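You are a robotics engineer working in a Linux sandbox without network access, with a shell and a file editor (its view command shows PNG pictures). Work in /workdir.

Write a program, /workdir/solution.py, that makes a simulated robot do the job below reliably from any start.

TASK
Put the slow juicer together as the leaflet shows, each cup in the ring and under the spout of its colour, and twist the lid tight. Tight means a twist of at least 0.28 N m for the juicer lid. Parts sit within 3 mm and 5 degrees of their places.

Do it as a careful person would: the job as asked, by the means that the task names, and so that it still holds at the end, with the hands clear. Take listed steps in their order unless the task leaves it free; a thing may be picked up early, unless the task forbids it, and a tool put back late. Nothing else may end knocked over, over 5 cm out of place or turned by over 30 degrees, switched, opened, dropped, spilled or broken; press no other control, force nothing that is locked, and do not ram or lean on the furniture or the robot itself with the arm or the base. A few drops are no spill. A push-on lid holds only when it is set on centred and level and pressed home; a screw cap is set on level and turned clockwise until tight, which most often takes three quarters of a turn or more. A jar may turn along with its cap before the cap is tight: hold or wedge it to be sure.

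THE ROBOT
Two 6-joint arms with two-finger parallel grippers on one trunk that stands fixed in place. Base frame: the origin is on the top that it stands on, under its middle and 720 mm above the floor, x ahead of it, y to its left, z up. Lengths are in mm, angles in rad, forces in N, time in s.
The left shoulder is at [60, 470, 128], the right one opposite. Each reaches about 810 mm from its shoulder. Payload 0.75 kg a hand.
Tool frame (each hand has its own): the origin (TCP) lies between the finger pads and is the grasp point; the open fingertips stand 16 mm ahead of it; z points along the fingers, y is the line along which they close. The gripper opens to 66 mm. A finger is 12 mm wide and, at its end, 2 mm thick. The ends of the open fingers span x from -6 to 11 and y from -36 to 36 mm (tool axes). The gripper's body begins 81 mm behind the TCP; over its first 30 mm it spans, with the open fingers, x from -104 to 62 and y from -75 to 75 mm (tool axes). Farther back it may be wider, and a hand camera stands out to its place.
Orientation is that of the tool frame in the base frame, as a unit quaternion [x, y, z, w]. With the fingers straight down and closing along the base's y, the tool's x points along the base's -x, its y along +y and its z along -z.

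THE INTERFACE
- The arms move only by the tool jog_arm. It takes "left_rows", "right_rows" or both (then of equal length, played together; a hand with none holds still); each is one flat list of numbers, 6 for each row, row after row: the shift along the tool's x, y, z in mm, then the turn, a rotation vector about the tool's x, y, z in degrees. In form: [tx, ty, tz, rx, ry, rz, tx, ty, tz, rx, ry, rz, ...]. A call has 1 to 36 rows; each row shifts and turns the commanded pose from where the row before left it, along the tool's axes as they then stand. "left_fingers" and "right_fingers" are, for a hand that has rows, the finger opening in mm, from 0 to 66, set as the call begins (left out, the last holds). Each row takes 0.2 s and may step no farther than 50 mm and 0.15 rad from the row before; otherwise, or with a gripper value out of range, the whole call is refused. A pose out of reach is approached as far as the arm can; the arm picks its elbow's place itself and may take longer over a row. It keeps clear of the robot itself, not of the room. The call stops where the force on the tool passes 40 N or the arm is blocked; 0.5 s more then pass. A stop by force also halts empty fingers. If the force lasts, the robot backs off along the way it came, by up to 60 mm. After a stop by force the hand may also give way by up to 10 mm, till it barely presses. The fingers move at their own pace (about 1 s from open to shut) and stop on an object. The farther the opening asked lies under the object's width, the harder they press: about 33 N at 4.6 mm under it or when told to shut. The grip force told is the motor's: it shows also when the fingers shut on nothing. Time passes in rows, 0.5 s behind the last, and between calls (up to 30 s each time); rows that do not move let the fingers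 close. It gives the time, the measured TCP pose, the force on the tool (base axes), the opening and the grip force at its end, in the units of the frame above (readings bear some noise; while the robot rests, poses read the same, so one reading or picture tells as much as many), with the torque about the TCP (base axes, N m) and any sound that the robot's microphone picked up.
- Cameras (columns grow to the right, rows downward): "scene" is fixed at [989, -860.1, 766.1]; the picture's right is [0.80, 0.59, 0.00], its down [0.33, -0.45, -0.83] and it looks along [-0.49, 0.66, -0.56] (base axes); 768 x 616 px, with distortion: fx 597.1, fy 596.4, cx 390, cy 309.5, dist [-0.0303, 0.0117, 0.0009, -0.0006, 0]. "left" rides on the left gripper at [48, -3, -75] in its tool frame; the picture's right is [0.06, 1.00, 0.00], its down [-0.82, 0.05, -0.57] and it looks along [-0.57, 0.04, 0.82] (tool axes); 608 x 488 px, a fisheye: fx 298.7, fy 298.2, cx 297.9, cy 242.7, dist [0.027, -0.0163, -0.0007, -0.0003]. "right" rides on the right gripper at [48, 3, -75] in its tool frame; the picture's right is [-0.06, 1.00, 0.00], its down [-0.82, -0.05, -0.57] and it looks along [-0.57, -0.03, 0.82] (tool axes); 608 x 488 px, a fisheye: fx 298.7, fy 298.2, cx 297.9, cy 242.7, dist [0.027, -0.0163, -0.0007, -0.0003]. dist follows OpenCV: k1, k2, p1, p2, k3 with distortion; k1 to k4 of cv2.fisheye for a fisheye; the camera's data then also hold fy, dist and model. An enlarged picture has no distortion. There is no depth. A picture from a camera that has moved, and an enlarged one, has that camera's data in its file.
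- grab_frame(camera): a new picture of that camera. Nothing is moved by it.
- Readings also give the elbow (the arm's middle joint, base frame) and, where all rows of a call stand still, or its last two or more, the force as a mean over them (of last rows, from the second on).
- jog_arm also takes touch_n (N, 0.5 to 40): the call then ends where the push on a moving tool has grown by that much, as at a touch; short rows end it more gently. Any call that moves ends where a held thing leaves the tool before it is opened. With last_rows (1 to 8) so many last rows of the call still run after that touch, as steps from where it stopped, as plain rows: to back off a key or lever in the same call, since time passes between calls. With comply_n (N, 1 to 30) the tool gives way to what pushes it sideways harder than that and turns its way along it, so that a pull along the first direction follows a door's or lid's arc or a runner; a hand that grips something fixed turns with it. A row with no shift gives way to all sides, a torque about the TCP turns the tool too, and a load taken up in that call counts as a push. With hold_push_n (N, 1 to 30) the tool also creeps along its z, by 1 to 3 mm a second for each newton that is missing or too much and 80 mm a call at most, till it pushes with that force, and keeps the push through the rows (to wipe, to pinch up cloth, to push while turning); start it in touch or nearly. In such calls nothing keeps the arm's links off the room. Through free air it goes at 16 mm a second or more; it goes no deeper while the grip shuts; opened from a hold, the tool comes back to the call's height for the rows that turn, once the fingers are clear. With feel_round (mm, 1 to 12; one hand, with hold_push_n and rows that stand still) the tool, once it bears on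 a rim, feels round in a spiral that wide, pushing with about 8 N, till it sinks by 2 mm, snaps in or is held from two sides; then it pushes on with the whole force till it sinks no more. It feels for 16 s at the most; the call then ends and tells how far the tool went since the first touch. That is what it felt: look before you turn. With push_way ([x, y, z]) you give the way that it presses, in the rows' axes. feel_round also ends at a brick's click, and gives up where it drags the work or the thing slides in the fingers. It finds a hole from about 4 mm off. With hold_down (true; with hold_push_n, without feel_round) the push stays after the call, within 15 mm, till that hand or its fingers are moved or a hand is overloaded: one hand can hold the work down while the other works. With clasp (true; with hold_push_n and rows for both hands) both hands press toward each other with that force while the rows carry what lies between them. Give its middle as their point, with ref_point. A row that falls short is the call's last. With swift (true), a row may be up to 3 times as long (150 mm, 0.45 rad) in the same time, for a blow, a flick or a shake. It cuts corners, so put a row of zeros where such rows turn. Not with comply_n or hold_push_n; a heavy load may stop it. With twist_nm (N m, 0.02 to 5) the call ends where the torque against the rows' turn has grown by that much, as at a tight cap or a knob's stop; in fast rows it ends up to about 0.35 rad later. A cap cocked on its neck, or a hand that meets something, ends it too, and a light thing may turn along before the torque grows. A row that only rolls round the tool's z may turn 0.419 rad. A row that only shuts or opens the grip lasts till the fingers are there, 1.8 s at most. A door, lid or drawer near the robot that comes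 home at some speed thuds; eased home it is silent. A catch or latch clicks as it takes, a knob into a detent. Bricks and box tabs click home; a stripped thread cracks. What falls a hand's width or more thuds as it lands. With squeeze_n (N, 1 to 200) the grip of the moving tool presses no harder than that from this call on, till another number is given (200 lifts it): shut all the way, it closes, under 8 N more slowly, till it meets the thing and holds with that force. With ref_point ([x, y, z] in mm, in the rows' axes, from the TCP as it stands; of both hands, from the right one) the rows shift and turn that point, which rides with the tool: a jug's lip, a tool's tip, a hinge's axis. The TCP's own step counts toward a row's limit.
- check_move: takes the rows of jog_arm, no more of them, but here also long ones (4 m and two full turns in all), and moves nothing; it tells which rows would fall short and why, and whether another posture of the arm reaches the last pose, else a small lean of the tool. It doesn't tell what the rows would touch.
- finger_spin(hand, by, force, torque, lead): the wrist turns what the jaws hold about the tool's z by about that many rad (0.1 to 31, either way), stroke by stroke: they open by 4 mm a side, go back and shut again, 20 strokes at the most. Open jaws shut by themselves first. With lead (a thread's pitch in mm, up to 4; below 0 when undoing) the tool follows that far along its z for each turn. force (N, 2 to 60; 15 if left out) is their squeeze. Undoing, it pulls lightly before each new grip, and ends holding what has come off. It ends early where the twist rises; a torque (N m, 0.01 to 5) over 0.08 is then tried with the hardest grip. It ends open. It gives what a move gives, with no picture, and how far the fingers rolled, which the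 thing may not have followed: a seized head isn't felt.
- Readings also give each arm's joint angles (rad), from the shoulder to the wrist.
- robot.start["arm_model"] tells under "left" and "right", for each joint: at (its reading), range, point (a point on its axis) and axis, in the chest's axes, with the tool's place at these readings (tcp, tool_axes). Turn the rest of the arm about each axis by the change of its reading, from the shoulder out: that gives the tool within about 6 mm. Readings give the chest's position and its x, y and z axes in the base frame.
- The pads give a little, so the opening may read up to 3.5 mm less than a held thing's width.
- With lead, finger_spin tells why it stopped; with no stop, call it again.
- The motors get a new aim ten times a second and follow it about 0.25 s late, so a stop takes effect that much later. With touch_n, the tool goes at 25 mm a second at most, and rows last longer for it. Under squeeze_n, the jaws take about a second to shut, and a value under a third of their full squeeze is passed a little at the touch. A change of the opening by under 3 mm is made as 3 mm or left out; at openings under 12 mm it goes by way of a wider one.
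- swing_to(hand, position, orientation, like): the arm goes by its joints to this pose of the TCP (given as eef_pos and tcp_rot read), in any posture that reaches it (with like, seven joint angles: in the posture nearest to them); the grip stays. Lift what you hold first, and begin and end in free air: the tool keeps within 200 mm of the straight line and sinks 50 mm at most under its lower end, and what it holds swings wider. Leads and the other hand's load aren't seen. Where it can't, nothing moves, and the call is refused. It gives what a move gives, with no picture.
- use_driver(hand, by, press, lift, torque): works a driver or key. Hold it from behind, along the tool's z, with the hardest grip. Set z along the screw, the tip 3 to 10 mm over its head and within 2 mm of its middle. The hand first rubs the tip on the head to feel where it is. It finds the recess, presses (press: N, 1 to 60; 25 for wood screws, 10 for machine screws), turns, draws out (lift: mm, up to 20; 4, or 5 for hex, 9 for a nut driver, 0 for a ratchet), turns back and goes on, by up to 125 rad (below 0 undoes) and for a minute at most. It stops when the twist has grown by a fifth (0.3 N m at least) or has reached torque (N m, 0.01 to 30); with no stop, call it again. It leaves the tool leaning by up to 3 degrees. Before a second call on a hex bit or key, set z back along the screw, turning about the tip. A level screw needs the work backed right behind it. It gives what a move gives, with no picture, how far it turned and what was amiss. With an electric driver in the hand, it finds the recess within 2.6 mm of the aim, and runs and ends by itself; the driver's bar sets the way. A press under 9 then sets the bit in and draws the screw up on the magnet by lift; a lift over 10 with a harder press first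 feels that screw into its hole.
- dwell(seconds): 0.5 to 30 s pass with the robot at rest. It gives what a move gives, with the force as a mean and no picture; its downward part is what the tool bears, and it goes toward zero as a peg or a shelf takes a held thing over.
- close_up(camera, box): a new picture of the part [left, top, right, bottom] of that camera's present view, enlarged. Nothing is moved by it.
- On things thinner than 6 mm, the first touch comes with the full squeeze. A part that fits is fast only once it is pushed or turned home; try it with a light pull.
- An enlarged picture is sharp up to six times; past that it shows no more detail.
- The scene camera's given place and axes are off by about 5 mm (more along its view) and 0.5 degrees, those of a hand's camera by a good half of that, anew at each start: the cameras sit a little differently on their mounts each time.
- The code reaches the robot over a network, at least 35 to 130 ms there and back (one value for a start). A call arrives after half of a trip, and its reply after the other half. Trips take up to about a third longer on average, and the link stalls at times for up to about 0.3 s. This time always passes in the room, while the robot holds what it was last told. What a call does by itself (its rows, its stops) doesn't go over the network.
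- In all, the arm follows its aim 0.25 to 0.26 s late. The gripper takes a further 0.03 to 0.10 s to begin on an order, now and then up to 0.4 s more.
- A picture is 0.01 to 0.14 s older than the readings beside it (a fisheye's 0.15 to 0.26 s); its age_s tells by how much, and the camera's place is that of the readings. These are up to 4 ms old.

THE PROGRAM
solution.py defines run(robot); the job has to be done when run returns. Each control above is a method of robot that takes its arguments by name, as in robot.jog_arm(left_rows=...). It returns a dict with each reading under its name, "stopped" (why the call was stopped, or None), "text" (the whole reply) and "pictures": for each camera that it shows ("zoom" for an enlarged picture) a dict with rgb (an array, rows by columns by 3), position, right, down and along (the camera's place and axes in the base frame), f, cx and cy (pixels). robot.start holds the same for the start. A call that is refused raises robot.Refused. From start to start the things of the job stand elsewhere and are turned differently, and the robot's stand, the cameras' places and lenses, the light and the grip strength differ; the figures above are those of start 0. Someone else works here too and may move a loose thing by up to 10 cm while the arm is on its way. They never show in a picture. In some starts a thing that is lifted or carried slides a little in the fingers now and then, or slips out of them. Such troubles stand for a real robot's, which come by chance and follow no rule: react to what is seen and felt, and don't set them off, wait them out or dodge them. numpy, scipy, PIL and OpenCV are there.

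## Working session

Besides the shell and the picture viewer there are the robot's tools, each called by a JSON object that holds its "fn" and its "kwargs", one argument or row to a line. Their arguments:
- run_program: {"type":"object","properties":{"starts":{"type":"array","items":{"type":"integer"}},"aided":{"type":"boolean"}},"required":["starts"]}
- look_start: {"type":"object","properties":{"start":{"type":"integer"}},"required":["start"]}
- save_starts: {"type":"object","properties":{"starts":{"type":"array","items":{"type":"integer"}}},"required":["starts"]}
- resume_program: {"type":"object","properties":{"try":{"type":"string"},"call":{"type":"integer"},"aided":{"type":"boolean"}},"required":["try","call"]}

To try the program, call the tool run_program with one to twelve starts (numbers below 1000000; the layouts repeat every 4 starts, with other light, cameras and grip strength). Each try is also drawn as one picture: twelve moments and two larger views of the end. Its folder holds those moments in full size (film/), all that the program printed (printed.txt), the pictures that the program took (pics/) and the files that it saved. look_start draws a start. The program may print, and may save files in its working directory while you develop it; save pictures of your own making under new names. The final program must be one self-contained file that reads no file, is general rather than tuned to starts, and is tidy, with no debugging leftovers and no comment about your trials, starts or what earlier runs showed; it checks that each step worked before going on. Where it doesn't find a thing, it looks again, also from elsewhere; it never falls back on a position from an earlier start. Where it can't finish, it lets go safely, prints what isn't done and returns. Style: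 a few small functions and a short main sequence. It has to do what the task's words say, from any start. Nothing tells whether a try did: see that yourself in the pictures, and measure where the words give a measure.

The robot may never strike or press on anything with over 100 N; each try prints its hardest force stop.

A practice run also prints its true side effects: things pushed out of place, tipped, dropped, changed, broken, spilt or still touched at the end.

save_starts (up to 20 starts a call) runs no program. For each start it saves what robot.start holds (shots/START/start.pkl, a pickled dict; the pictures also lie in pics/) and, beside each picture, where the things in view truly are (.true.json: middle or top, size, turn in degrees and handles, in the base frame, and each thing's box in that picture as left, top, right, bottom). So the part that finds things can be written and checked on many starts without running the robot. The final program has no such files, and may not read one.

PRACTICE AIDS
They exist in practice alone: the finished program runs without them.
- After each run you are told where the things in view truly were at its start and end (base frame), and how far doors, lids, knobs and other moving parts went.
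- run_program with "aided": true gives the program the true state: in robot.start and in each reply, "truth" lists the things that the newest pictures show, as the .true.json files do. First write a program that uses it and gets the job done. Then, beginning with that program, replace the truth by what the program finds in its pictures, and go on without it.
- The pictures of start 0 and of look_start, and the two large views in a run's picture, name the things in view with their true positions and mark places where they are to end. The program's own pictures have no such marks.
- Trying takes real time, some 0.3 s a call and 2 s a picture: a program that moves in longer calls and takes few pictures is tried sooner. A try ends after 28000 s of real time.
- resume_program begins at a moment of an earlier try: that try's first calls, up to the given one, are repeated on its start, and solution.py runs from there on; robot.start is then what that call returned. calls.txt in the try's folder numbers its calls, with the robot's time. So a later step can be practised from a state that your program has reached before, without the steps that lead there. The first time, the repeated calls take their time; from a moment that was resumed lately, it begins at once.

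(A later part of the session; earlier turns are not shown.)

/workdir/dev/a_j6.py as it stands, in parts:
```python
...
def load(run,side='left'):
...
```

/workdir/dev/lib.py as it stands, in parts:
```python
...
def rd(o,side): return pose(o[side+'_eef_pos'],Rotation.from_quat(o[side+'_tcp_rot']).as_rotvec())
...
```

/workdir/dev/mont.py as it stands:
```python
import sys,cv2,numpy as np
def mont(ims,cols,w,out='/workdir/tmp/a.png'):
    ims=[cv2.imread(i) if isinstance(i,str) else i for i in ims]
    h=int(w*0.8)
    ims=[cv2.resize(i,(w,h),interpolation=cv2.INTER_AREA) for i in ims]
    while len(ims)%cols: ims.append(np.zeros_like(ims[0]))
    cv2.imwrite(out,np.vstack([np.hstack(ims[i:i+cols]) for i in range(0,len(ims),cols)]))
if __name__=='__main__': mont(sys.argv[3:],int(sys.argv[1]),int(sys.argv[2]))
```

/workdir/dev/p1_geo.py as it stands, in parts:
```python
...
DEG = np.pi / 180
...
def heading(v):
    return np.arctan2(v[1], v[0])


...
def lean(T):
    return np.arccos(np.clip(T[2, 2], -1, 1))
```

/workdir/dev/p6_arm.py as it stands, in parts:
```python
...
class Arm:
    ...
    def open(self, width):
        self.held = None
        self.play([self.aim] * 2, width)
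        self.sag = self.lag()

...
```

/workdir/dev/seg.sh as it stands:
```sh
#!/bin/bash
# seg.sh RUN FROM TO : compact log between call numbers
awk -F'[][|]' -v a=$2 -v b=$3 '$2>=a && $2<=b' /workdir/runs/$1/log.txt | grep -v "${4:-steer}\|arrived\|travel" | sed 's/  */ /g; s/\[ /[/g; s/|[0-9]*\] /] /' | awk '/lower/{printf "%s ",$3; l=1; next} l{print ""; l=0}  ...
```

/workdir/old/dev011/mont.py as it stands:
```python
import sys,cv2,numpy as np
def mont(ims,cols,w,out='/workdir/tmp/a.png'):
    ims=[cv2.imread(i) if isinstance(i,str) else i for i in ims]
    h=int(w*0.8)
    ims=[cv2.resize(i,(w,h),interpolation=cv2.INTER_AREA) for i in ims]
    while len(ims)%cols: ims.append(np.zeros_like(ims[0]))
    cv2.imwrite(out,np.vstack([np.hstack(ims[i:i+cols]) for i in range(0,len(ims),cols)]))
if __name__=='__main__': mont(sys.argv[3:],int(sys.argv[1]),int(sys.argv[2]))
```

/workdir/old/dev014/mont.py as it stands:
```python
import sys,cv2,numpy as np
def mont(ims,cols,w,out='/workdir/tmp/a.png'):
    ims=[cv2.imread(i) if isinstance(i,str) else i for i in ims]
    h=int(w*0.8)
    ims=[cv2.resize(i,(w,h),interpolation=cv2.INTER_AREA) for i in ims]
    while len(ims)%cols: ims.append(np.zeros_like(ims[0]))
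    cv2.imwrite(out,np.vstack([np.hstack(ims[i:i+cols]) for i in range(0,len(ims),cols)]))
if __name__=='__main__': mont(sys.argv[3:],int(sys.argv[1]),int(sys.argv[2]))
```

View /workdir/runs/021_start7/look0161.jpg

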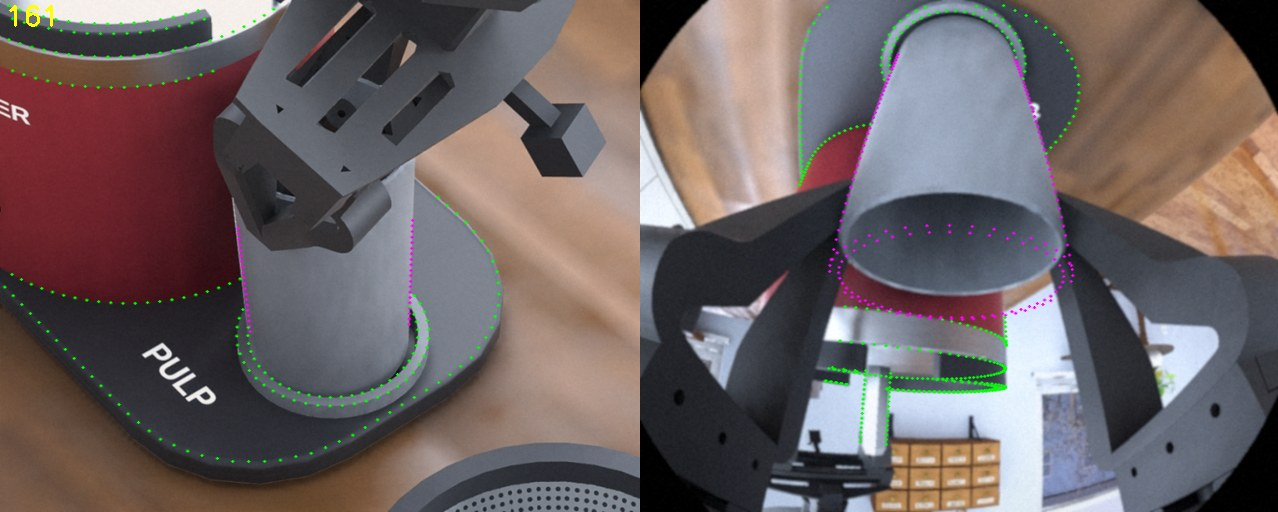

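```bash
cd /workdir; cat dev/t_look.py; dev/seg.sh 021_start11 330 665 | cut -c1-175 | head -120
```

```text
exec(open('/workdir/dev/lib.py').read())
import sys,multiprocessing as mp
SIG=(float(sys.argv[1]),float(sys.argv[2])); TRIES=int(sys.argv[3]); REACH=float(sys.argv[4])
def setup(l):
    parts={n:Body(SHAPES[n],T@pose((0,0,{'auger':-1.8,'lid':0.7}.get(n,0))),n) for n,T in l['parts'].items()}
    views={k:mkview(d) for k,d in l['views'].items()}; hands={}
    for s,a in l['arms'].items():
        sh=Shape()
        for c in gripper_blocks(a['width']): sh.block(c)
        hands[s]=Body(sh,a['read']@a['error'])
    return parts,views,hands
def one(job):
    run,n=job; l=LL[run][n]; side=list(l['views'])[0]; a=l['arms'][side]
    parts,views,hands=setup(l); bodies=[parts[b] for b in l['bodies']]; others=[p for p in parts.values() if p not in bodies]+list(hands.values())
    mem=[views[side],hands[side]]+([parts[a['held']]] if a['held'] else [])
    vs=list(views.values())
    m0=fit(vs,bodies,others,[Freedom(mem,apply(hands[side].T,-40*UP),1,0.4)],2); ref=hands[side].T.copy(); res=[]
    rng=np.random.default_rng(n); T0=[x.T for x in mem]
    for k in range(3):
        for x,T in zip(mem,T0): x.T=T
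        Freedom(mem,apply(ref,-40*UP),SIG[0],SIG[1]).move(rng.standard_normal(6))
        t=time.process_time()
        m=fit(vs,bodies,others,[Freedom(mem,apply(hands[side].T,-40*UP),6,2)],REACH,TRIES)
        e=inv(ref)@hands[side].T
        res.append((norm(e[:3,3]),norm(rotvec(e))/DEG,np.nanmean(m[0]),time.process_time()-t))
    return run[-1],n,l['bodies'][0],bool(a['held']),len(vs),np.nanmean(m0[0]),np.array(res)
LL={r:looks(r) for r in('011_start4','011_start2','011_start5')}
jobs=[]
for r,L in LL.items():
    last={}
    for n,l in L.items():
        side=list(l['views'])[0]; rd=l['arms'][side]['read']
        if (side not in last or distance(last[side],rd)>110) and not np.isnan(l['match'][0]).all(): jobs.append((r,n))
        last[side]=rd
import warnings; warnings.simplefilter('ignore')
with mp.Pool(2) as p: out=p.map(one,jobs)
for o in out:
    if (o[-1][:,0]>2).any() or o[5]<0.6: print(*o[:5],f'{o[5]:.2f}',o[-1][:,:3].round(2).tolist())
A=np.concatenate([o[-1] for o in out]); print(len(A),'fail',(A[:,0]>2).sum(),'median',np.median(A,0))
[330] look auger s:69/75,67,80,79|l:74/80,79,71,82,97|r:56/90,83 [0.5 0.1] [0.7 0.2] [0.3 0.2] [0.4 0. ] [0.1 0.1] est [1.6 0.9 178.8 0.2] TRUE [2. 1. 179. 0.]
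[330] OFF auger [1.8 39.8 0.2] [1.5 1. ]
[333] CHECKPOINT lined up auger 333
45.08 39.17 38.46 35.47 31.82 31.11 30.61 30.08 29.26 
[344] look auger s:72/76,69,80,79|l:76/80,77,70,87,93|r:52/80,87 [0.3 0. ] [0.3 0. ] [0.2 0.4] [0.5 0. ] [0.1 0. ] est [-0.1 -0. 166.9 0.6] TRUE [0. 0. 168. 0.]
[344] OFF auger [0.4 27.9 0.6] [0. 0.4]
29.10 
[348] look auger s:71/77,30,76,36|l:76/82,59,72,78,93|r:53/58,82 [0.1 0. ] [0.3 0.1] [0. 0.2] [0.2 0. ] [1. 0.1] est [-0.1 -0.2 166.9 0.7] TRUE [0. 0. 168. 0.]
[348] OFF auger [0.4 27.9 0.7] [0. 0.4]
29.24 
[352] look auger s:68/75,37,67,30|l:73/82,64,67,77,90|r:54/66,80 [0.1 0. ] [0.3 0.1] [0.1 0.3] [0.3 0. ] [0.5 0.2] est [0. -0.2 166.9 1. ] TRUE [0. 0. 168. 1.]
[352] OFF auger [0.5 27.9 1. ] [0.2 0.5]
28.94 
[356] look auger s:68/75,45,67,33|l:77/83,69,66,80,90|r:53/65,78 [0.2 0. ] [0.3 0.2] [0.1 0.4] [0.2 0. ] [0.4 0.1] est [0.1 -0.2 166.9 0.5] TRUE [0. 0. 168. 0.]
[356] OFF auger [0.3 27.9 0.5] [0.3 0.1]
28.95 
[360] look auger s:73/76,53,66,33|l:81/81,65,65,86,90|r:57/60,75 [0.2 0. ] [0.2 0.1] [0.1 0.6] [0.2 0. ] [0.2 0.1] est [0.4 -0.3 166.7 0.3] TRUE [0. 0. 168. 0.]
[360] OFF auger [0.6 27.7 0.3] [0.6 -0.1]
28.63 
[364] look auger s:73/76,52,65,36|l:75/82,65,69,82,85|r:57/67,81 [0.1 0. ] [0.2 0.1] [0.1 0.2] [0.2 0. ] [0. 0.] est [0.4 -0.2 166.5 0.2] TRUE [0. 0. 167. 0.]
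[364] OFF auger [0.6 27.5 0.2] [0.6 -0.1]
28.31 
[368] look auger s:74/77,54,63,36|l:80/82,69,65,85,94|r:56/65,75 [0.1 0. ] [0.1 0. ] [0.1 0.3] [0.2 0. ] [0. 0.] est [0.4 -0.7 166.3 0.7] TRUE [0. 0. 167. 1.]
[368] OFF auger [0.4 27.3 0.7] [0.4 -0.1]
28.07 
[372] look auger s:72/77,56,61,30|l:77/82,70,68,86,91|r:55/65,66 [0.2 0. ] [0.4 0.1] [0.2 0.4] [0.3 0. ] [0. 0.] est [0.3 -0.8 166.2 0.8] TRUE [0. -1. 167. 1.]
[372] OFF auger [0.3 27.2 0.8] [0.1 -0.2]
30.00 
[376] look auger s:68/76,54,63,45|l:81/81,67,66,85,88|r:51/67,63 [0.1 0. ] [0.3 0.1] [0.1 0.2] [0.1 0. ] [0. 0.] est [1.1 -0. 167.8 0.6] TRUE [1. 0. 168. 1.]
[376] OFF auger [1.3 28.8 0.6] [1.2 0.4]
31.84 
[380] look auger s:69/78,53,65,33|l:79/83,68,67,82,89|r:54/71,61 [0.1 0. ] [0.2 0.1] [0.1 0.1] [0.2 0. ] [0.1 0. ] est [1.8 -1.8 169.7 1.1] TRUE [1. -2. 170. 1.]
[380] OFF auger [2.3 30.7 1.1] [2. -1.1]
32.92 
[384] look auger s:65/77,54,67,42|l:73/82,67,63,81,86|r:56/68,59 [0. 0.] [0.2 0.1] [0.2 0.1] [0.2 0. ] [0. 0.] est [0.3 0.4 171. 1.3] TRUE [0. 1. 171. 1.]
[384] OFF auger [1.4 32. 1.3] [0.4 1.4]
34.90 
[388] look auger s:65/76,55,68,33|l:74/81,65,66,84,86|r:59/67,58 [0.2 0. ] [0.7 0.1] [0.2 0.4] [0.2 0. ] [0.1 0. ] est [0.1 1.3 172.7 1.9] TRUE [-1. 1. 172. 1.]
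[388] OFF auger [2.6 33.7 1.9] [0.1 2.6]
36.71 
[392] look auger s:67/75,56,69,33|l:75/82,69,67,80,90|r:58/70,57 [0.1 0. ] [0.9 0.1] [0.2 0.3] [0.1 0. ] [0. 0.] est [-0.1 -0.6 174.1 1.2] TRUE [-1. 0. 175. 1.]
[392] OFF auger [0.3 35.1 1.2] [0.2 0.3]
39.15 
[397] look auger s:68/78,51,68,39|l:70/82,66,66,81,94|r:56/74,61 [0.1 0. ] [0.2 0. ] [0.1 0. ] [0.1 0. ] [0. 0.] est [-0.1 -0.5 177.1 2.2] TRUE [-1. 0. 177. 2.]
[397] OFF auger [1.1 38.1 2.2] [0.1 1.1]
42.78 
[402] look auger s:62/78,55,68,33|l:68/82,69,64,86,88|r:56/73,54 [0.1 0. ] [0.2 0.1] [0.1 0.2] [0.2 0. ] [0.1 0. ] est [0.6 -0.3 180.8 2.8] TRUE [0. 0. 180. 3.]
[402] OFF auger [2.1 41.8 2.8] [1.1 1.7]
43.89 
[407] look auger s:63/76,58,69,42|l:71/81,67,66,82,95|r:58/75,60 [0.1 0. ] [0.3 0.1] [0. 0.1] [0.2 0. ] [0. 0.] est [-0.3 -1.6 181.8 3. ] TRUE [-1. -1. 181. 3.]
[407] OFF auger [0.7 42.8 3. ] [0.5 0.5]
[413] look auger s:67/74,53,69,42|l:73/84,67,64,80,95|r:64/78,76 [0.1 0. ] [0.9 0.5] [0.5 0.7] [0.2 0. ] [0. 0.] est [3.2 1.4 180.2 0.1] TRUE [3. 1. 181. 1.]
[413] OFF auger [3.5 41.2 0.1] [3.2 1.5]
[416] CHECKPOINT lined up auger 416
45.22 40.46 38.88 33.69 33.43 32.02 32.00 31.92 
[426] look auger s:57/76,52,67,39|l:76/82,68,64,78,86|r:58/69,85 [0.1 0. ] [0.4 0.1] [0.2 1. ] [0.2 0. ] [0. 0.] est [2.4 1.3 169.9 1.3] TRUE [2. 2. 170. 2.]
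[426] OFF auger [2.1 30.9 1.3] [2.1 0.4]
30.02 29.64 
[431] look auger s:58/77,53,69,33|l:77/83,68,64,85,91|r:59/72,78 [0.1 0. ] [0.2 0. ] [0.2 0.9] [0.2 0. ] [0. 0.] est [1.5 1.6 167.7 2.2] TRUE [1. 2. 166. 3.]
[431] OFF auger [0.9 28.7 2.2] [0.9 0.1]
28.88 
[435] look auger s:--/76,50,69,33|l:78/82,66,66,86,91|r:60/70,86 [0.1 0. ] [0.3 0. ] [0.2 1.3] [0.2 0. ] [0. 0.] est [1. 1.9 166.9 2.7] TRUE [1. 2. 165. 3.]
[435] OFF auger [0.1 27.9 2.7] [0.1 0.1]
28.92 
[439] look auger s:70/76,54,63,33|l:80/80,66,65,84,87|r:55/62,83 [0.1 0. ] [0.4 0.1] [0.2 1.5] [0.3 0. ] [0. 0.] est [-0.1 -1.3 166.9 1.4] TRUE [-1. -1. 167. 1.]
[439] OFF auger [0.5 27.9 1.4] [0.3 -0.4]
28.66 
[443] look auger s:68/76,58,61,39|l:79/83,66,66,85,93|r:61/62,78 [0. 0.] [0.3 0. ] [0. 0.3] [0.2 0. ] [0. 0.] est [0.6 -1.1 166.8 1.1] TRUE [0. -1. 167. 1.]
[443] OFF auger [0.7 27.8 1.1] [0.6 -0.3]
28.45 
[447] look auger s:66/77,57,61,33|l:77/82,70,65,85,87|r:58/66,73 [0.1 0. ] [0.1 0.1] [0.1 0.2] [0.3 0. ] [0. 0.] est [0.2 -1.3 166.6 1.2] TRUE [0. -1. 167. 1.]
[447] OFF auger [0.6 27.6 1.2] [0.5 -0.4]
28.53 
[451] look auger s:71/76,54,59,39|l:78/82,66,64,84,90|r:60/62,81 [0. 0.] [0.3 0. ] [0.1 0.1] [0.3 0. ] [0. 0.] est [0.6 -0.9 166.8 0.7] TRUE [0. 0. 167. 1.]
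[451] OFF auger [0.8 27.8 0.7] [0.7 -0.4]
31.35 
[455] look auger s:71/77,56,63,39|l:76/84,67,65,86,86|r:57/70,69 [0.1 0. ] [0.4 0.1] [0.2 0.9] [0.2 0. ] [0. 0.] est [2.1 -1.1 169.1 0.8] TRUE [2. -1. 169. 1.]
[455] OFF auger [1.9 30.1 0.8] [1.8 -0.6]
33.38 
[459] look auger s:75/78,54,63,30|l:73/81,68,67,87,86|r:59/72,65 [0. 0.] [0.1 0. ] [0.2 0.3] [0.2 0. ] [0. 0.] est [-0.6 -0. 171.2 1.1] TRUE [-1. 0. 172. 1.]
[459] OFF auger [1. 32.2 1.1] [-0.7 0.8]
34.01 
[463] look auger s:73/75,53,64,30|l:70/83,66,64,88,86|r:54/71,60 [0. 0.] [0.3 0. ] [0.1 0.3] [0.2 0. ] [0. 0.] est [-0.1 0.8 171.9 1.5] TRUE [-1. 1. 172. 1.]
[463] OFF auger [1.8 32.9 1.5] [0.3 1.8]
34.67 
[467] look auger s:72/77,55,65,39|l:78/80,65,63,85,89|r:56/69,64 [0.1 0. ] [0.3 0.1] [0.1 0.2] [0.3 0. ] [0. 0.] est [-0.9 0.1 172.7 1.3] TRUE [-1. 0. 173. 1.]
[467] OFF auger [1.4 33.7 1.3] [-0.9 1.1]
36.47 
[471] look auger s:60/76,52,67,30|l:76/83,65,68,84,86|r:53/68,59 [0.1 0. ] [0.2 0. ] [0.1 0.2] [0.2 0. ] [0. 0.] est [-0.7 0.2 174.6 1.5] TRUE [-1. 0. 175. 1.]
[471] OFF auger [1.4 35.6 1.5] [-0.6 1.3]
40.05 
[475] look auger s:66/78,57,69,30|l:70/83,68,67,85,90|r:56/71,59 [0. 0.] [0.5 0.1] [0.2 0.4] [0.3 0. ] [0. 0.] est [-0.5 1.2 178. 2.2] TRUE [-1. 1. 177. 2.]
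[475] OFF auger [2.8 39. 2.2] [-0.6 2.8]
41.97 
[480] look auger s:69/77,56,66,24|l:70/83,66,66,82,93|r:52/75,53 [0. 0.] [0.2 0.1] [0.1 0.4] [0.2 0. ] [0. 0.] est [0.5 0.1 179.9 1.9] TRUE [0. 0. 180. 2.]
[480] OFF auger [1.8 40.9 1.9] [1.1 1.5]
43.41 
[485] look auger s:65/76,54,68,27|l:68/83,71,64,79,97|r:53/75,59 [0.2 0. ] [0.3 0. ] [0.1 0.3] [0.2 0. ] [0. 0.] est [-1.2 0.2 181.4 2.2] TRUE [-2. 1. 181. 2.]
[485] OFF auger [2.1 42.4 2.2] [-1.1 1.8]
44.60 
[490] look auger s:63/77,58,68,36|l:71/82,69,64,80,88|r:55/73,52 [0.1 0. ] [0.1 0. ] [0.2 0.1] [0.2 0. ] [0. 0.] est [-1.3 -1.9 182.4 2.4] TRUE [-2. -2. 182. 2.]
[490] OFF auger [1.2 43.4 2.4] [-1.2 -0.1]
[496] look auger s:65/77,51,68,39|l:69/84,68,64,82,88|r:53/83,75 [0.1 0. ] [0.5 0.4] [0.4 0.5] [0.2 0. ] [0. 0.] est [3.1 0.8 181.6 0.6] TRUE [3. 1. 182. 0.]
[496] OFF auger [3.6 42.6 0.6] [3.4 1.2]
[498] CHECKPOINT lined up auger 498
43.17 39.79 35.38 32.51 34.59 33.16 29.31 29.15 29.16 29.01 
[510] look auger s:52/76,52,68,33|l:82/82,69,63,87,88|r:67/75,80 [0.1 0. ] [0.2 0.2] [0.1 2.6] [0.2 0. ] [0. 0.] est [1.2 2.3 166.9 3.3] TRUE [1. 3. 165. 4.]
[510] OFF auger [0.2 27.9 3.3] [0.2 0. ]
28.83 
[514] look auger s:--/77,54,70,39|l:77/84,66,67,86,91|r:72/71,85 [0.1 0. ] [0.6 0.2] [0.2 1.1] [0.2 0. ] [0. 0.] est [0.7 2.4 166.8 2.8] TRUE [0. 2. 165. 3.]
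[514] OFF auger [0.4 27.8 2.8] [0.1 0.4]
28.66 
[518] look auger s:--/77,56,66,42|l:80/81,66,65,84,85|r:66/69,87 [0. 0.] [0.3 0. ] [0. 0.6] [0.2 0. ] [0. 0.] est [1.2 1.2 166.8 2.2] TRUE [1. 1. 166. 2.]
[518] OFF auger [0.2 27.8 2.2] [0.2 -0.1]
28.71 
[522] look auger s:74/78,59,59,39|l:79/81,65,63,82,87|r:61/66,83 [0.1 0. ] [0.1 0.1] [0.2 1.5] [0.3 0. ] [0. 0.] est [0.2 -1.7 166.9 1.5] TRUE [0. -1. 166. 2.]
[522] OFF auger [0.6 27.9 1.5] [0.3 -0.6]
28.88 
[526] look auger s:77/76,62,59,30|l:77/83,65,65,85,90|r:59/58,82 [0.1 0. ] [0.2 0.1] [0.1 0.2] [0.3 0. ] [0. 0.] est [-0. -1.2 166.8 1.3] TRUE [-1. -1. 167. 1.]
[526] OFF auger [0.4 27.8 1.3] [0.3 -0.3]
```

```bash
cd /workdir; dev/seg.sh 021_start11 75 112 | cut -c1-175; echo ....; dev/seg.sh 021_start11 145 200 | cut -c1-175; echo ....;  dev/seg.sh 021_start12 160 190 | cut -c1-175
```

```text
[75] look pulp cup s:93/91,81|l:84/78,93 [1.1 0.3] [0.1 0. ] [0.3 0. ] est [92. 406.8 8.1 0. ] TRUE [92. 407. 8. 0.]
[83] look pulp cup s:91/91,81|l:83/97 [0.7 0.2] [0.1 0. ] [0.5 0. ] est [92.1 406.7 8.1 0. ] TRUE [92. 407. 8. 0.]
[83] grasp miss [0.1 -1.3 -1.6 0.2 0.9 -0.1]
[84] width 53.00
[87] look pulp cup s:96/94,84|l:87/94 [0.4 0. ] [1.5 0.2] [0.1 0. ] est [90.4 406.9 35.4 0.4] TRUE [91. 407. 35. 0.]
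[89] STOPPED stopped in row 9 (left hand): the held thing left the tool; the commanded pose is now the measured one
[89] TROUBLE stopped in row 9 (left hand): the held thing left the tool; the commanded pose is now the measured one
[89] CHECKPOINT trouble 89
[97] look lid l:63/72,73,48,96 [2. 0.7] est [-56.9 407.2 8. 0. ] TRUE [-56. 408. 8. 0.]
[98] look drum r:72/68,74,73,76 [2.8 0.2] est [-53.9 -296.2 8. 0. ] TRUE [-54. -295. 8. 0.]
[98] CHECKPOINT pulp cup 98
[100] BADLOOK pulp cup s:43/73,99|l:57/80 [0.1 0.1] [1.5 2.1] [0.4 0. ] est [3.7 106.1 12.8 2.1] TRUE [6. 113. 7. 18.]
[100] look pulp cup s:86/73,99|l:88/84 [0.4 0.2] [0.8 0.4] [0.3 0. ] est [5.5 111.2 19.9 18. ] TRUE [6. 113. 7. 18.]
[100] OFF pulp cup [18.1 8.6 18. ] [2.3 18. ]
[100] PLAN pulp cup 0.58 left -82.72 -74.19 30.00 1
[105] look pulp cup s:83/70,94,91|l:93/79,74,48,65 [5.3 1.3] [2.3 0. ] [0.7 0. ] est [5. 113.1 18.6 18. ] TRUE [6. 113. 7. 18.]
[108] look pulp cup s:83/72,93,89|l:85/82,71,26 [0.8 0.2] [0.1 0. ] [0.6 0. ] est [5.1 113.1 18.6 18. ] TRUE [6. 113. 7. 18.]
[111] look pulp cup s:81/73,98,74|l:95/81 [1. 0.6] [0.3 0. ] [0.5 0. ] est [5.1 112.8 18.7 18. ] TRUE [6. 113. 7. 18.]
[111] grasp miss [0.2 0.5 0.1 1.1 0.2 -0.4]
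[112] width 54.60
....
[147] look drum s:81/50|r:77/76,54,70,61,59 [2.7 0.3] [1. 0.] [0.5 0. ] est [-54.2 -296.1 7.1 0. ] TRUE [-54. -295. 8. 0.]
[150] look drum s:82/52|r:79/74,55,76,72,54 [1.1 0.1] [0.5 0. ] [0.2 0. ] est [-54.2 -296. 7.5 0. ] TRUE [-54. -295. 8. 0.]
[156] look drum s:82/61,52|r:81/27,76,40,85,37 [2. 0.1] [0.9 0.1] [0.5 0. ] est [-54.3 -295.5 6.8 0. ] TRUE [-54. -295. 8. 0.]
[159] look drum s:83/99,42|r:76/42,62,43,83,40 [0.4 0.1] [0.4 0. ] [0.4 0. ] est [-54.3 -295. 6.7 0. ] TRUE [-54. -295. 8. 0.]
[159] grasp miss [0.2 -0.5 -1.3 0.7 -0. -0. ]
[160] width 3.10
[163] BADLOOK drum s:31/93,54|r:30/69,58,82,83,40 [1.1 0.2] [1.7 2.4] [0.2 0. ] est [-51.6 -296.7 35.8 0.4] TRUE [-51. -297. 19. 2.]
[163] look drum s:79/93,54|r:72/66,60,82,85,35 [1.1 0.2] [1.3 0.2] [0.5 0. ] est [-51.6 -296.8 20.4 1.6] TRUE [-51. -297. 19. 2.]
[168] BADLOOK drum s:85/80,98,58|l:86/89,81,96|r:30/5,26 [1.1 0.6] [3.9 1.8] [0.8 1.5] [0.3 0. ] est [1.3 -0.6 200.5 1. ] TRUE [2. 0. 200. 1.]
[168] BADLOOK drum s:84/80,98,57|l:85/90,80,96|r:31/5,24 [1.5 0.6] [3.9 2. ] [0.7 1.3] [0.3 0. ] est [1.4 -0.6 200.5 0.9] TRUE [2. 0. 200. 1.]
[168] OFF drum [1.4 79.6 0.2] [1. 1.]
[168] TROUBLE the drum or its seat was lost from sight
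[168] CHECKPOINT trouble 168
[171] BADLOOK motor r:75/23,82,84,43,52 [1.9 0.3] est [0. 0. 0. 0.] TRUE [0. 0. 0. 0.]
[171] look motor r:76/23,81,83,42,62 [2.3 0.3] est [0. 0. 0. 0.] TRUE [0. 0. 0. 0.]
[182] look lid l:69/86,73,80,96 [4. 1.] est [-56.9 407.2 8. 0. ] TRUE [-56. 408. 8. 0.]
[183] look drum r:55/65,71,61,74,39 [4.4 0.4] est [-48.4 -293.5 11.3 1.4] TRUE [-49. -293. 8. 0.]
[183] CHECKPOINT drum 183
[184] look drum s:58/ est [-50.1 -294.1 6.6 1.4] TRUE [-49. -293. 8. 0.]
[186] look drum s:83/ est [-49.2 -294.4 7.8 0. ] TRUE [-49. -293. 8. 0.]
[186] PLAN drum 0.70 right 50.78 45.58 46.00 -1
[190] look drum l:72/80,84,78,93,99 [4.4 0.6] est [-49.1 -294.4 8. 0. ] TRUE [-49. -293. 8. 0.]
[195] look drum s:81/48|r:79/78,46,75,61,60 [4.4 0.3] [0.9 0. ] [0.5 0. ] est [-49.4 -294.6 7.1 0. ] TRUE [-49. -293. 8. 0.]
[198] look drum s:80/15,51|r:79/73,52,77,73,54 [1. 0.1] [0.4 0. ] [0.2 0. ] est [-49.4 -294.2 7.4 0. ] TRUE [-49. -293. 8. 0.]
....
[163] look strainer s:92/80,96|l:83/90,99,63 [0.8 0.2] [0.2 0. ] [0.5 0. ] est [89.9 265.7 6.6 0. ] TRUE [90. 265. 8. 0.]
[163] grasp miss [1.2 -0. 0.1 -0.6 0.5 -0.2]
[164] width 6.30
[167] look strainer s:93/89,92|l:80/68,63 [0.7 0.2] [2.2 5.4] [0.7 0. ] est [92. 262.2 34.3 2.4] TRUE [92. 261. 32. 2.]
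[168] STOPPED stopped in row 6 (left hand): the held thing left the tool; the commanded pose is now the measured one
[168] TROUBLE stopped in row 6 (left hand): the held thing left the tool; the commanded pose is now the measured one
[168] CHECKPOINT trouble 168
[176] look lid l:64/81,79,78,86 [3.1 0.7] est [-63.5 357.4 8. 0. ] TRUE [-63. 358. 8. 0.]
[177] look motor r:77/57,87,75,99,50 [2.7 0.5] est [0. 0. 0. 0.] TRUE [0. 0. 0. 0.]
[177] CHECKPOINT strainer 177
[179] look strainer s:96/ est [126.9 278.8 7.4 0. ] TRUE [127. 279. 8. 0.]
[179] PLAN strainer 0.96 left -53.68 -81.61 62.00 -1
[183] look drum r:69/76,85,72,61,65,95,54 [1.8 0.5] est [1.3 -0.1 123.9 0.1] TRUE [1. 0. 125. 0.]
[188] look strainer s:93/84|l:99/74,52,84 [1. 0.5] [1.8 0. ] [0.4 0. ] est [126.6 279.5 6.9 0. ] TRUE [127. 279. 8. 0.]
```

```bash
cd /workdir; python3 - <<'E'
import pickle,numpy as np
for run,ns in (('021_start11',(86,87,88,89,90)),('021_start12',(166,167,168,169))):
    rec=pickle.load(open(f'runs/{run}/rec.pkl','rb'))
    for n in ns:
        k,a,o=rec[n]
        print(run,n,k,len(a.get('left_rows',[]))//6,o.get('left_eef_pos'),o.get('left_width'),o.get('time_s'),o.get('stopped'), [l for l in o['text'].split('\n') if 'sound' in l or 'thud' in l])
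E
for r in 021_start2 021_start7 021_start21 021_start12; do echo $r; dev/seg.sh $r 0 2000 | awk '/lined up auger/{f=1} /CHECKPOINT lid/{f=0} f' | grep -v look | cut -c1-100 | tr '\n' ';' | sed 's/OFF auger//g' | cut -c1-900; echo; done
```

```text
021_start11 86 close_up 0 None None None None []
021_start11 87 grab_frame 0 None None None None []
021_start11 88 jog_arm 18 [510.4, 149.7, 187.9] 52.5 109.3 None []
021_start11 89 jog_arm 9 [467.5, 74.3, 132.8] 0.0 112.4 stopped in row 9 (left hand): the held thing left the tool; the commanded pose is now the measured one []
021_start11 90 jog_arm 2 [467.3, 74.3, 133.0] 0.0 113.4 None []
021_start12 166 close_up 0 None None None None []
021_start12 167 grab_frame 0 None None None None []
021_start12 168 jog_arm 26 [608.4, 249.7, 215.6] 0.0 199.8 stopped in row 6 (left hand): the held thing left the tool; the commanded pose is now the measured one []
021_start12 169 jog_arm 3 [608.7, 249.9, 216.0] 0.0 201.0 None []
021_start2
[291] CHECKPOINT lined up auger 291;43.45 39.96 35.66 35.89 33.00 31.64 30.99 29.50 28.11 26.00 25.81 25.89 ;[305]  [0.3 27.9 1.1] [0.1 0.2];26.24 26.31 26.12 ;[311]  [0.2 27.9 0.9] [0.1 -0.2];26.10 26.48 26.39 ;[317]  [0.2 27.9 0.1] [0.2 0. ];26.40 26.07 ;[322]  [0.2 27.8 0.6] [0.2 0.1];26.27 26.18 25.91 ;[328]  [0.2 27.7 0.9] [0.2 -0. ];25.70 25.59 25.62 25.57 ;[335]  [0.6 27.3 0.3] [-0.5 -0.2];25.45 25.44 25.18 ;[341]  [0.1 27.2 0.3] [0.1 0.1];25.62 25.57 25.87 ;[347]  [0.5 27.5 0.1] [-0.4 0.3];26.25 27.19 ;[352]  [1.2 28.9 0.6] [-0.6 1. ];27.58 30.13 ;[357]  [3.8 31.9 0.3] [-2.9 2.5];32.73 ;[361]  [10. 34.2 1.2] [-7.4 6.8];34.20 ;[365]  [0.8 35.7 0.9] [-0.6 0.5];34.31 ;[369]  [2.1 36. 0.9] [-1.3 -1.6];37.20 ;[373]  [0.7 39.1 2.1] [-0.3 -0.6];39.65 ;[377]  [2. 41.5 2.9] [-2. 0.3];34.54 34.03 32.41 31.18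 29.74 28.42 27.00 26.90 ;[388]  [0. 28.6 0.9] [-0. 0.];[398]  [2.7 43.6 0.8] [-2.7

021_start7
[437] CHECKPOINT lined up auger 437;44.36 41.77 37.61 36.13 35.24 31.81 28.73 28.43 28.33 28.34 ;[449]  [0.2 27.9 2.6] [-0.1 0.2];28.35 27.95 ;[454]  [0.1 27.8 2.7] [0.1 -0. ];28.13 ;[458]  [0.3 27.6 2.3] [-0.2 0.2];27.62 ;[462]  [0.3 27.6 2.2] [-0.2 0.2];27.97 27.82 ;[467]  [0.4 27.2 1.4] [-0.3 0.3];27.47 ;[471]  [0.5 27.1 1.3] [-0.3 0.4];26.90 ;[475]  [0.4 26.9 1.1] [-0.3 0.3];24.62 21.94 18.19 12.17 6.31 4.03 3.53 3.23 1.61 1.02 1.01 ;[489]  [0.5 0.9 1.1] [0.1 0.5];[495]  [0.2 -1.1 0.1] [-0.1 0.1];

021_start21
[273] CHECKPOINT lined up auger 273;44.26 44.04 34.54 35.46 32.76 29.72 28.05 28.01 27.79 27.89 ;[285]  [0.3 27.8 1.3] [-0.1 0.2];27.88 ;[289]  [0.2 27.8 1.2] [0.1 0.2];27.75 27.97 ;[294]  [0.3 27.9 1.1] [0. 0.3];28.28 ;[298]  [0.3 27.9 1.2] [0.1 0.3];27.87 ;[302]  [0.2 27.8 1. ] [0.1 -0.1];28.23 27.98 ;[307]  [0.3 27.7 0.7] [0.3 0.1];27.52 ;[311]  [0.2 27.6 1. ] [0. 0.2];27.36 27.24 ;[316]  [0.2 27.3 0.9] [0.2 0.1];27.30 ;[320]  [0.2 27.3 0.9] [-0. 0.2];27.14 27.01 ;[325]  [0.4 27.1 1.8] [-0.4 0.3];27.12 ;[329]  [0.2 27. 2.5] [-0.2 0.2];27.30 ;[333]  [0.3 26.7 3.6] [-0.1 0.3];28.94 ;[337]  [1.3 28.7 4.5] [-1.1 0.8];15.02 11.26 5.95 5.79 5.36 4.93 ;[350]  [0.3 4.8 1.2] [-0.3 0. ];[356]  [0.1 -1.2 0. ] [-0.1 0.1];

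021_start12
[254] CHECKPOINT lined up auger 254;39.72 36.46 33.90 29.91 29.81 27.42 27.34 27.33 27.36 ;[265]  [0.5 27.9 0.3] [0.4 -0.4];27.47 ;[269]  [0.4 27.9 0.2] [0.2 -0.3];27.47 27.26 ;[274]  [0.2 27.8 1. ] [0.2 -0.2];27.43 26.87 ;[279]  [0.3 27.5 0.6] [0.3 -0. ];26.61 26.48 ;[284]  [0.3 27.3 0.3] [0.3 -0.1];26.25 ;[288]  [0.4 27.2 0.4] [0.4 -0.1];26.51 26.06 ;[293]  [0.4 26.8 0.4] [0.4 0.1];21.93 17.53 14.88 10.97 8.63 4.54 4.17 4.17 ;[304]  [0.5 4.8 2.1] [0.4 0.3];[310]  [0.1 -1.2 0.1] [0.1 0.1];
```

```bash
cd /workdir; python3 - <<'E'
import pickle,numpy as np,glob
for run in sorted(glob.glob('runs/02[01]_start*')):
    rec=pickle.load(open(f'{run}/rec.pkl','rb'))
    tr={};out=[]
    for n,(k,a,o) in enumerate(rec):
        for t in o.get('truth') or []: tr[t['name'].replace('juicer ','')]=t
        if 'auger' in [t['name'].replace('juicer ','') for t in o.get('truth') or []]:
            A,M=tr['auger'],tr['motor']
            z=A['foot_top_z'][0]
            if 137<z<169 and np.hypot(*np.subtract(A['centre'][:2],M['centre'][:2]))<10:
                v=(int((A['yaw']-M['yaw'])%60),int(z))
                if not out or out[-1]!=v: out.append(v)
    print(run[5:],' '.join(f'{a}:{b}' for a,b in out[:26]))
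print(tr['auger'])
E
```

```text
020_start0 23:167 21:166 19:167 18:166 16:166 15:166 14:167 13:167 12:166 11:166 9:165 2:152 0:140 0:138 58:139 59:139 58:139 59:139 0:139
020_start1 
020_start2 
020_start3 26:167 26:166 25:166 25:165 23:166 21:167 19:167 17:168 14:166 11:167 7:167 7:165 5:162 3:158 2:154 0:148 59:143 59:141 58:139 58:138 59:138 0:139 58:139 59:139 0:139
020_start4 
020_start6 
020_start7 28:167 27:166 25:166 23:167 23:166 21:167 20:166 17:167 15:167 13:166 10:167 9:166 8:166 7:165 3:161 2:158 1:155 59:151 59:144 58:143 59:143 0:139 59:139 0:139 59:139 0:139
020_start8 23:168 22:167 21:167 20:167 19:167 18:167 16:167 15:166 12:165 11:165 9:164 5:159 3:156 1:150 0:148 59:139 58:139 0:146 0:147 1:139
021_start11 26:168 23:168 19:168 15:167 12:167 9:166 9:167 7:168 32:167 32:166 34:165 27:167 22:167 17:167 15:167 31:167 31:166 31:165 35:165 37:166 29:167 29:166 23:167 19:167 15:167 12:168
021_start12 25:168 25:167 25:168 23:167 20:167 18:167 16:167 13:167 12:167 9:167 8:166 6:162 4:157 4:155 3:151 2:149 1:144 1:143 59:139 0:139 0:152
021_start2 34:167 35:167 34:167 33:167 32:167 31:168 30:168 28:168 27:168 25:168 24:168 21:167 20:167 19:167 17:167 15:167 14:168 14:167 12:167 10:167 8:167 7:168 5:168 22:168 37:168 38:167
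021_start21 36:168 36:167 36:168 34:167 33:167 32:167 30:167 29:167 26:167 24:167 21:167 19:167 17:167 14:167 12:166 11:166 10:165 8:163 7:165 4:156 4:154 1:152 0:150 58:144 56:145 58:144
021_start22 
021_start7 26:167 26:166 23:166 22:165 19:166 17:166 14:166 13:166 11:166 8:166 6:164 3:161 1:158 59:152 58:146 57:143 57:142 56:141 56:140 57:140 58:139 59:139 0:139
{'name': 'juicer auger', 'centre': [470.0, -45.0, 182.0], 'size': [80.0, 80.0, 85.0], 'yaw': 88.0, 'tilt': 0, 'foot_top_z': [139.0, 224.0]}
```

```bash
cd /workdir; python3 - <<'E'
exec(open('dev/lib.py').read())
for run,lo,hi in (('021_start2',291,480),('021_start21',273,356)):
    rec=pickle.load(open(f'runs/{run}/rec.pkl','rb'))
    tr={};last=None
    print(run)
    for n,(k,a,o) in enumerate(rec):
        for t in o.get('truth') or []: tr[t['name'].replace('juicer ','')]=t
        if lo<=n<=hi:
            if k=='jog_arm': last=o
            if k=='grab_frame' and last:
                T=rd(last,'right'); A,M=tr['auger'],tr['motor']
                print(n,f"hand {heading(T[:,2])/DEG:.1f} tilt {180-lean(T)/DEG:.1f} auger {(A['yaw']-M['yaw'])%360:.0f} z {A['foot_top_z'][0]} tilt {A['tilt']} strainer {tr['strainer']['yaw']} w {last['right_width']} F {last['right_contact_force']} tq {last['right_ft_torque']}")
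E
```

```text
021_start2
305 hand 73.8 tilt 54.4 auger 34 z 167.0 tilt 1 strainer 88.0 w 17.1 F [5.6, 1.6, 2.5] tq [0.02, -0.11, 0.12]
311 hand 70.5 tilt 53.4 auger 31 z 168.0 tilt 1 strainer 88.0 w 17.1 F [4.4, 1.7, 3.8] tq [-0.12, -0.01, 0.07]
317 hand 67.2 tilt 54.0 auger 27 z 168.0 tilt 0 strainer 88.0 w 17.1 F [5.2, 1.2, 2.6] tq [-0.09, -0.03, 0.08]
322 hand 64.8 tilt 54.0 auger 25 z 168.0 tilt 1 strainer 88.0 w 17.1 F [9.8, 4.8, 2.5] tq [-0.11, -0.19, 0.05]
328 hand 60.2 tilt 54.6 auger 20 z 167.0 tilt 1 strainer 88.0 w 17.1 F [2.6, -0.9, -1.1] tq [-0.01, -0.13, 0.06]
335 hand 54.3 tilt 53.7 auger 14 z 167.0 tilt 0 strainer 88.0 w 17.0 F [6.6, 3.1, 1.4] tq [-0.15, -0.08, 0.06]
341 hand 50.7 tilt 53.7 auger 10 z 167.0 tilt 0 strainer 88.0 w 17.1 F [3.6, -0.9, -2.1] tq [0.0, -0.24, 0.02]
347 hand 47.3 tilt 53.4 auger 7 z 168.0 tilt 0 strainer 88.0 w 17.1 F [2.9, -1.6, -1.7] tq [-0.05, -0.22, 0.02]
352 hand 44.4 tilt 53.6 auger 3 z 169.0 tilt 1 strainer 88.0 w 17.1 F [1.3, -2.9, -3.2] tq [-0.07, -0.19, 0.01]
357 hand 41.1 tilt 53.9 auger 0 z 172.0 tilt 0 strainer 88.0 w 17.1 F [1.9, -2.1, -2.0] tq [-0.04, -0.14, 0.04]
361 hand 39.4 tilt 54.2 auger 358 z 173.0 tilt 1 strainer 88.0 w 17.1 F [1.2, 0.6, -1.2] tq [-0.01, -0.03, 0.06]
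365 hand 35.7 tilt 54.9 auger 355 z 175.0 tilt 1 strainer 88.0 w 17.1 F [-0.4, -1.8, -1.6] tq [0.0, 0.0, 0.04]
369 hand 32.7 tilt 55.0 auger 352 z 175.0 tilt 1 strainer 88.0 w 17.1 F [-3.1, -5.0, -4.7] tq [0.04, -0.04, 0.09]
373 hand 30.2 tilt 56.0 auger 349 z 178.0 tilt 2 strainer 88.0 w 17.1 F [-0.7, -0.8, -0.9] tq [-0.12, 0.08, -0.04]
377 hand 27.7 tilt 56.9 auger 346 z 179.0 tilt 3 strainer 88.0 w 17.1 F [-0.7, -1.7, -2.5] tq [0.0, -0.05, 0.07]
388 hand 3.5 tilt 54.7 auger 322 z 168.0 tilt 1 strainer 88.0 w 17.1 F [0.2, -0.9, -0.9] tq [-0.05, 0.04, -0.05]
398 hand 73.9 tilt 51.7 auger 34 z 183.0 tilt 1 strainer 88.0 w 17.1 F [-5.1, -3.4, -5.1] tq [0.09, -0.02, -0.01]
413 hand 78.7 tilt 52.0 auger 39 z 167.0 tilt 1 strainer 88.0 w 17.1 F [2.8, 0.2, 3.3] tq [-0.19, -0.02, 0.04]
418 hand 79.7 tilt 52.1 auger 39 z 167.0 tilt 1 strainer 88.0 w 17.1 F [-3.7, -4.0, 0.3] tq [0.0, -0.27, -0.08]
424 hand 80.3 tilt 52.5 auger 40 z 167.0 tilt 1 strainer 88.0 w 17.1 F [6.5, 2.6, 4.3] tq [-0.19, -0.12, 0.03]
430 hand 67.7 tilt 54.0 auger 28 z 166.0 tilt 2 strainer 88.0 w 17.1 F [8.1, 3.6, 1.6] tq [-0.2, -0.16, 0.06]
436 hand 58.7 tilt 52.2 auger 18 z 167.0 tilt 1 strainer 88.0 w 17.1 F [4.5, 1.0, 0.2] tq [-0.15, -0.01, 0.05]
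443 hand 52.6 tilt 51.5 auger 12 z 167.0 tilt 1 strainer 88.0 w 17.1 F [6.1, 1.5, 1.6] tq [-0.25, -0.03, 0.07]
449 hand 49.3 tilt 51.1 auger 8 z 166.0 tilt 2 strainer 88.0 w 17.0 F [0.6, -2.6, -1.8] tq [0.01, -0.21, 0.04]
458 hand 44.1 tilt 52.0 auger 2 z 150.0 tilt 2 strainer 88.0 w 17.0 F [9.9, 6.8, 4.4] tq [-0.29, -0.13, -0.14]
463 hand 44.4 tilt 52.3 auger 0 z 149.0 tilt 3 strainer 88.0 w 17.0 F [11.5, 11.6, 4.0] tq [-0.1, -0.1, -0.32]
468 hand 44.4 tilt 52.5 auger 0 z 149.0 tilt 3 strainer 88.0 w 17.0 F [15.4, 14.9, 5.4] tq [0.02, -0.1, -0.07]
472 hand 44.3 tilt 52.4 auger 0 z 149.0 tilt 4 strainer 88.0 w 17.0 F [15.6, 16.2, 3.4] tq [0.09, -0.26, 0.1]
478 hand 44.5 tilt 47.4 auger 1 z 138.0 tilt 1 strainer 88.0 w 17.1 F [0.3, -3.1, 0.7] tq [-0.34, -0.02, -0.02]
021_start21
285 hand 72.2 tilt 56.2 auger 34 z 167.0 tilt 1 strainer 89.0 w 17.1 F [2.8, 0.6, 2.1] tq [-0.08, 0.03, 0.04]
289 hand 71.8 tilt 57.0 auger 33 z 167.0 tilt 1 strainer 89.0 w 17.1 F [5.9, 3.3, 3.7] tq [-0.08, 0.08, 0.05]
294 hand 68.5 tilt 57.7 auger 30 z 167.0 tilt 1 strainer 89.0 w 17.1 F [2.1, 1.9, 4.0] tq [-0.04, 0.18, 0.12]
298 hand 68.0 tilt 58.5 auger 29 z 167.0 tilt 1 strainer 89.0 w 17.1 F [5.2, 4.4, 4.8] tq [0.0, 0.11, 0.07]
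302 hand 64.6 tilt 60.1 auger 26 z 167.0 tilt 1 strainer 89.0 w 17.1 F [6.4, 4.6, 4.1] tq [0.03, -0.02, 0.05]
307 hand 60.1 tilt 59.7 auger 21 z 167.0 tilt 1 strainer 89.0 w 17.1 F [2.6, 1.0, 1.7] tq [-0.01, 0.05, 0.05]
311 hand 58.0 tilt 60.8 auger 19 z 167.0 tilt 1 strainer 89.0 w 17.1 F [5.3, 3.5, 2.2] tq [0.03, 0.09, 0.03]
316 hand 53.9 tilt 62.3 auger 14 z 167.0 tilt 1 strainer 89.0 w 17.1 F [4.9, 3.0, 2.8] tq [-0.14, 0.01, 0.07]
320 hand 53.3 tilt 62.4 auger 14 z 167.0 tilt 1 strainer 89.0 w 17.1 F [4.3, 2.9, 1.6] tq [-0.1, -0.11, 0.04]
325 hand 50.9 tilt 63.1 auger 11 z 166.0 tilt 2 strainer 89.0 w 17.1 F [5.1, 0.8, 1.9] tq [-0.13, -0.14, 0.02]
329 hand 50.5 tilt 62.6 auger 10 z 165.0 tilt 2 strainer 89.0 w 17.1 F [5.0, 0.0, 1.6] tq [-0.06, -0.22, 0.01]
333 hand 49.4 tilt 62.3 auger 8 z 163.0 tilt 4 strainer 89.0 w 17.1 F [3.4, -1.4, 1.5] tq [0.0, -0.22, -0.03]
337 hand 49.3 tilt 60.7 auger 7 z 165.0 tilt 4 strainer 89.0 w 17.1 F [-0.5, -3.9, -3.2] tq [-0.13, -0.24, -0.02]
350 hand 33.4 tilt 55.6 auger 357 z 144.0 tilt 1 strainer 89.0 w 16.4 F [-3.5, -2.4, 1.9] tq [-0.1, 0.06, 0.04]
356 hand 33.6 tilt 56.4 auger 358 z 139.0 tilt 0 strainer 89.0 w 50.5 F [4.3, 5.6, 1.0] tq [0.09, -0.03, 0.0]
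```

```bash
cd /workdir; cat dev/mont.py; dev/seg.sh 021_start22 140 162 | cut -c1-175;  dev/seg.sh 021_start7 262 282 | cut -c1-175; dev/seg.sh 021_start7 300 340 | cut -c1-175; python3 dev/mont.py 1 1500 runs/021_start11/look0168.jpg runs/021_start22/look0161.jpg runs/021_start7/look0281.jpg
```

```text
import sys,cv2,numpy as np
def mont(ims,cols,w,out='/workdir/tmp/a.png'):
    ims=[cv2.imread(i) if isinstance(i,str) else i for i in ims]
    h=int(w*0.8)
    ims=[cv2.resize(i,(w,h),interpolation=cv2.INTER_AREA) for i in ims]
    while len(ims)%cols: ims.append(np.zeros_like(ims[0]))
    cv2.imwrite(out,np.vstack([np.hstack(ims[i:i+cols]) for i in range(0,len(ims),cols)]))
if __name__=='__main__': mont(sys.argv[3:],int(sys.argv[1]),int(sys.argv[2]))
[140] look drum l:73/82,76,98,80 [2. 0.6] est [-82.4 -325.2 8. 0. ] TRUE [-85. -324. 8. 0.]
[145] look drum s:82/55|r:81/80,74,56,71,49,63 [3. 1.4] [0.8 0.1] [0.6 0. ] est [-82.9 -325.2 7.4 0. ] TRUE [-85. -324. 8. 0.]
[148] look drum s:81/68|r:74/74,61,72,53,58,53 [0.3 0.2] [0.4 0. ] [0.7 0. ] est [-83. -324.8 7.3 0. ] TRUE [-85. -324. 8. 0.]
[152] look drum s:81/66|r:56/55,93,48,90,76,45 [1.3 0.1] [0.8 0.1] [1.4 0. ] est [-83.3 -324.5 6.6 0. ] TRUE [-85. -324. 8. 0.]
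[152] grasp miss [0.8 0.6 -1.5 0.3 -0.1 0.5]
[153] width 4.80
[156] look drum s:75/73|r:55/25,73,13,40 [1.3 0.6] [3.2 6.3] [0.3 0. ] est [-82.1 -330.1 43.8 5.5] TRUE [-84. -329. 39. 5.]
[161] BADLOOK drum s:77/83,95,88|l:85/87,69,96|r:46/24,48 [1.1 0.3] [1.5 0.8] [0.1 0.1] [0.7 0. ] est [3.8 -2.6 203.4 0.3] TRUE [4. -3. 204. 0.]
[161] BADLOOK drum s:77/83,95,88|l:84/88,70,96|r:46/24,48 [1.6 0.4] [1.6 0.8] [0.1 0.1] [0.7 0. ] est [3.8 -2.6 203.5 0.3] TRUE [4. -3. 204. 0.]
[161] OFF drum [4. 78.1 0.3] [3.4 -2.1]
[161] TROUBLE the drum or its seat was lost from sight
[161] CHECKPOINT trouble 161
[262] look drum s:85/67,92,70|r:84/76,58,90,70 [0.9 0.1] [0.2 0. ] [0.3 0. ] est [-54.9 -294.5 7.7 0. ] TRUE [-55. -295. 8. 0.]
[266] look drum s:82/58,90,71|r:90/70,24,55 [0.4 0.1] [0.1 0. ] [0.3 0. ] est [-54.8 -294.4 7.8 0. ] TRUE [-55. -295. 8. 0.]
[271] look drum s:83/65,91,71|r:88/65,46,58 [0.2 0.1] [0. 0.] [0.3 0. ] est [-54.8 -294.5 7.7 0. ] TRUE [-55. -295. 8. 0.]
[272] grasp miss [1. -0. 0.2 0.5 0.1 -0.1]
[273] width 3.00
[276] look drum s:69/78,90,72|r:74/74,83,66,79,50 [1.1 0.3] [2.3 3. ] [0.2 0. ] est [-56.2 -300.7 41. 0.8] TRUE [-56. -301. 40. 1.]
[281] BADLOOK drum s:79/88,80,95|l:63/68,44,66|r:41/25,39 [1.9 0.3] [3.6 3.7] [1.3 1.3] [1.1 0. ] est [2.1 -0.6 203.8 3.9] TRUE [2. 0. 196. 4.]
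[281] BADLOOK drum s:81/89,79,95|l:67/71,59,84|r:38/36,44 [4. 0.7] [3.5 4. ] [0.8 1.1] [1.3 0. ] est [2.2 -0.5 203.7 3.9] TRUE [2. 0. 196. 4.]
[281] OFF drum [3.6 79.4 0.3] [-2.1 -2.9]
[281] TROUBLE the drum or its seat was lost from sight
[281] CHECKPOINT trouble 281
[302] look drum l:60/61,72,43,63 [5.4 1.1] est [-48.8 -289.5 8. 0. ] TRUE [-49. -290. 8. 0.]
[307] look drum s:85/62,88,69|r:82/82,53,82,66,77 [4.4 0.6] [0.1 0. ] [0.2 0. ] est [-48.9 -289.6 8. 0. ] TRUE [-49. -290. 8. 0.]
[310] look drum s:84/57,90,68|r:87/79,58,94,68 [0.8 0.1] [0.3 0. ] [0.3 0. ] est [-49. -289.8 7.8 0. ] TRUE [-49. -290. 8. 0.]
[316] look drum s:82/57,88,71|r:88/65,45,50 [0.2 0.2] [0. 0.1] [0.3 0. ] est [-49. -289.7 7.9 0. ] TRUE [-49. -290. 8. 0.]
[316] grasp miss [-0.5 -1.3 -1.2 0.7 0.1 0.4]
[317] width 3.20
[320] look drum s:68/74,91,72|r:67/73,86,64,79,52 [1.3 0.3] [1.9 5.4] [0.2 0. ] est [-52.4 -297.2 40.7 2.1] TRUE [-52. -297. 37. 2.]
[325] look drum s:82/86,86,95|l:59/67,52,70|r:75/34,53 [3. 0.3] [2.7 1.1] [1.5 1.2] [0.5 0. ] est [1.4 -0.7 202.3 0.2] TRUE [1. -1. 203. 0.]
[325] OFF drum [1.4 78.2 1.9] [1.3 -0.6]
[332] look drum s:77/76,91,94|l:57/60,47,75|r:79/49,51 [1.3 0.2] [1.6 1.2] [1.2 1.1] [0.8 0. ] est [-1.2 -0.9 143.7 0.6] TRUE [-2. -1. 143. 1.]
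[332] OFF drum [1. 19.6 0.6] [-0.8 -0.7]
[332] CHECKPOINT lined up drum 332
19.62 12.99 12.74 10.14 6.64 3.39 1.66 1.63 0.99 
```

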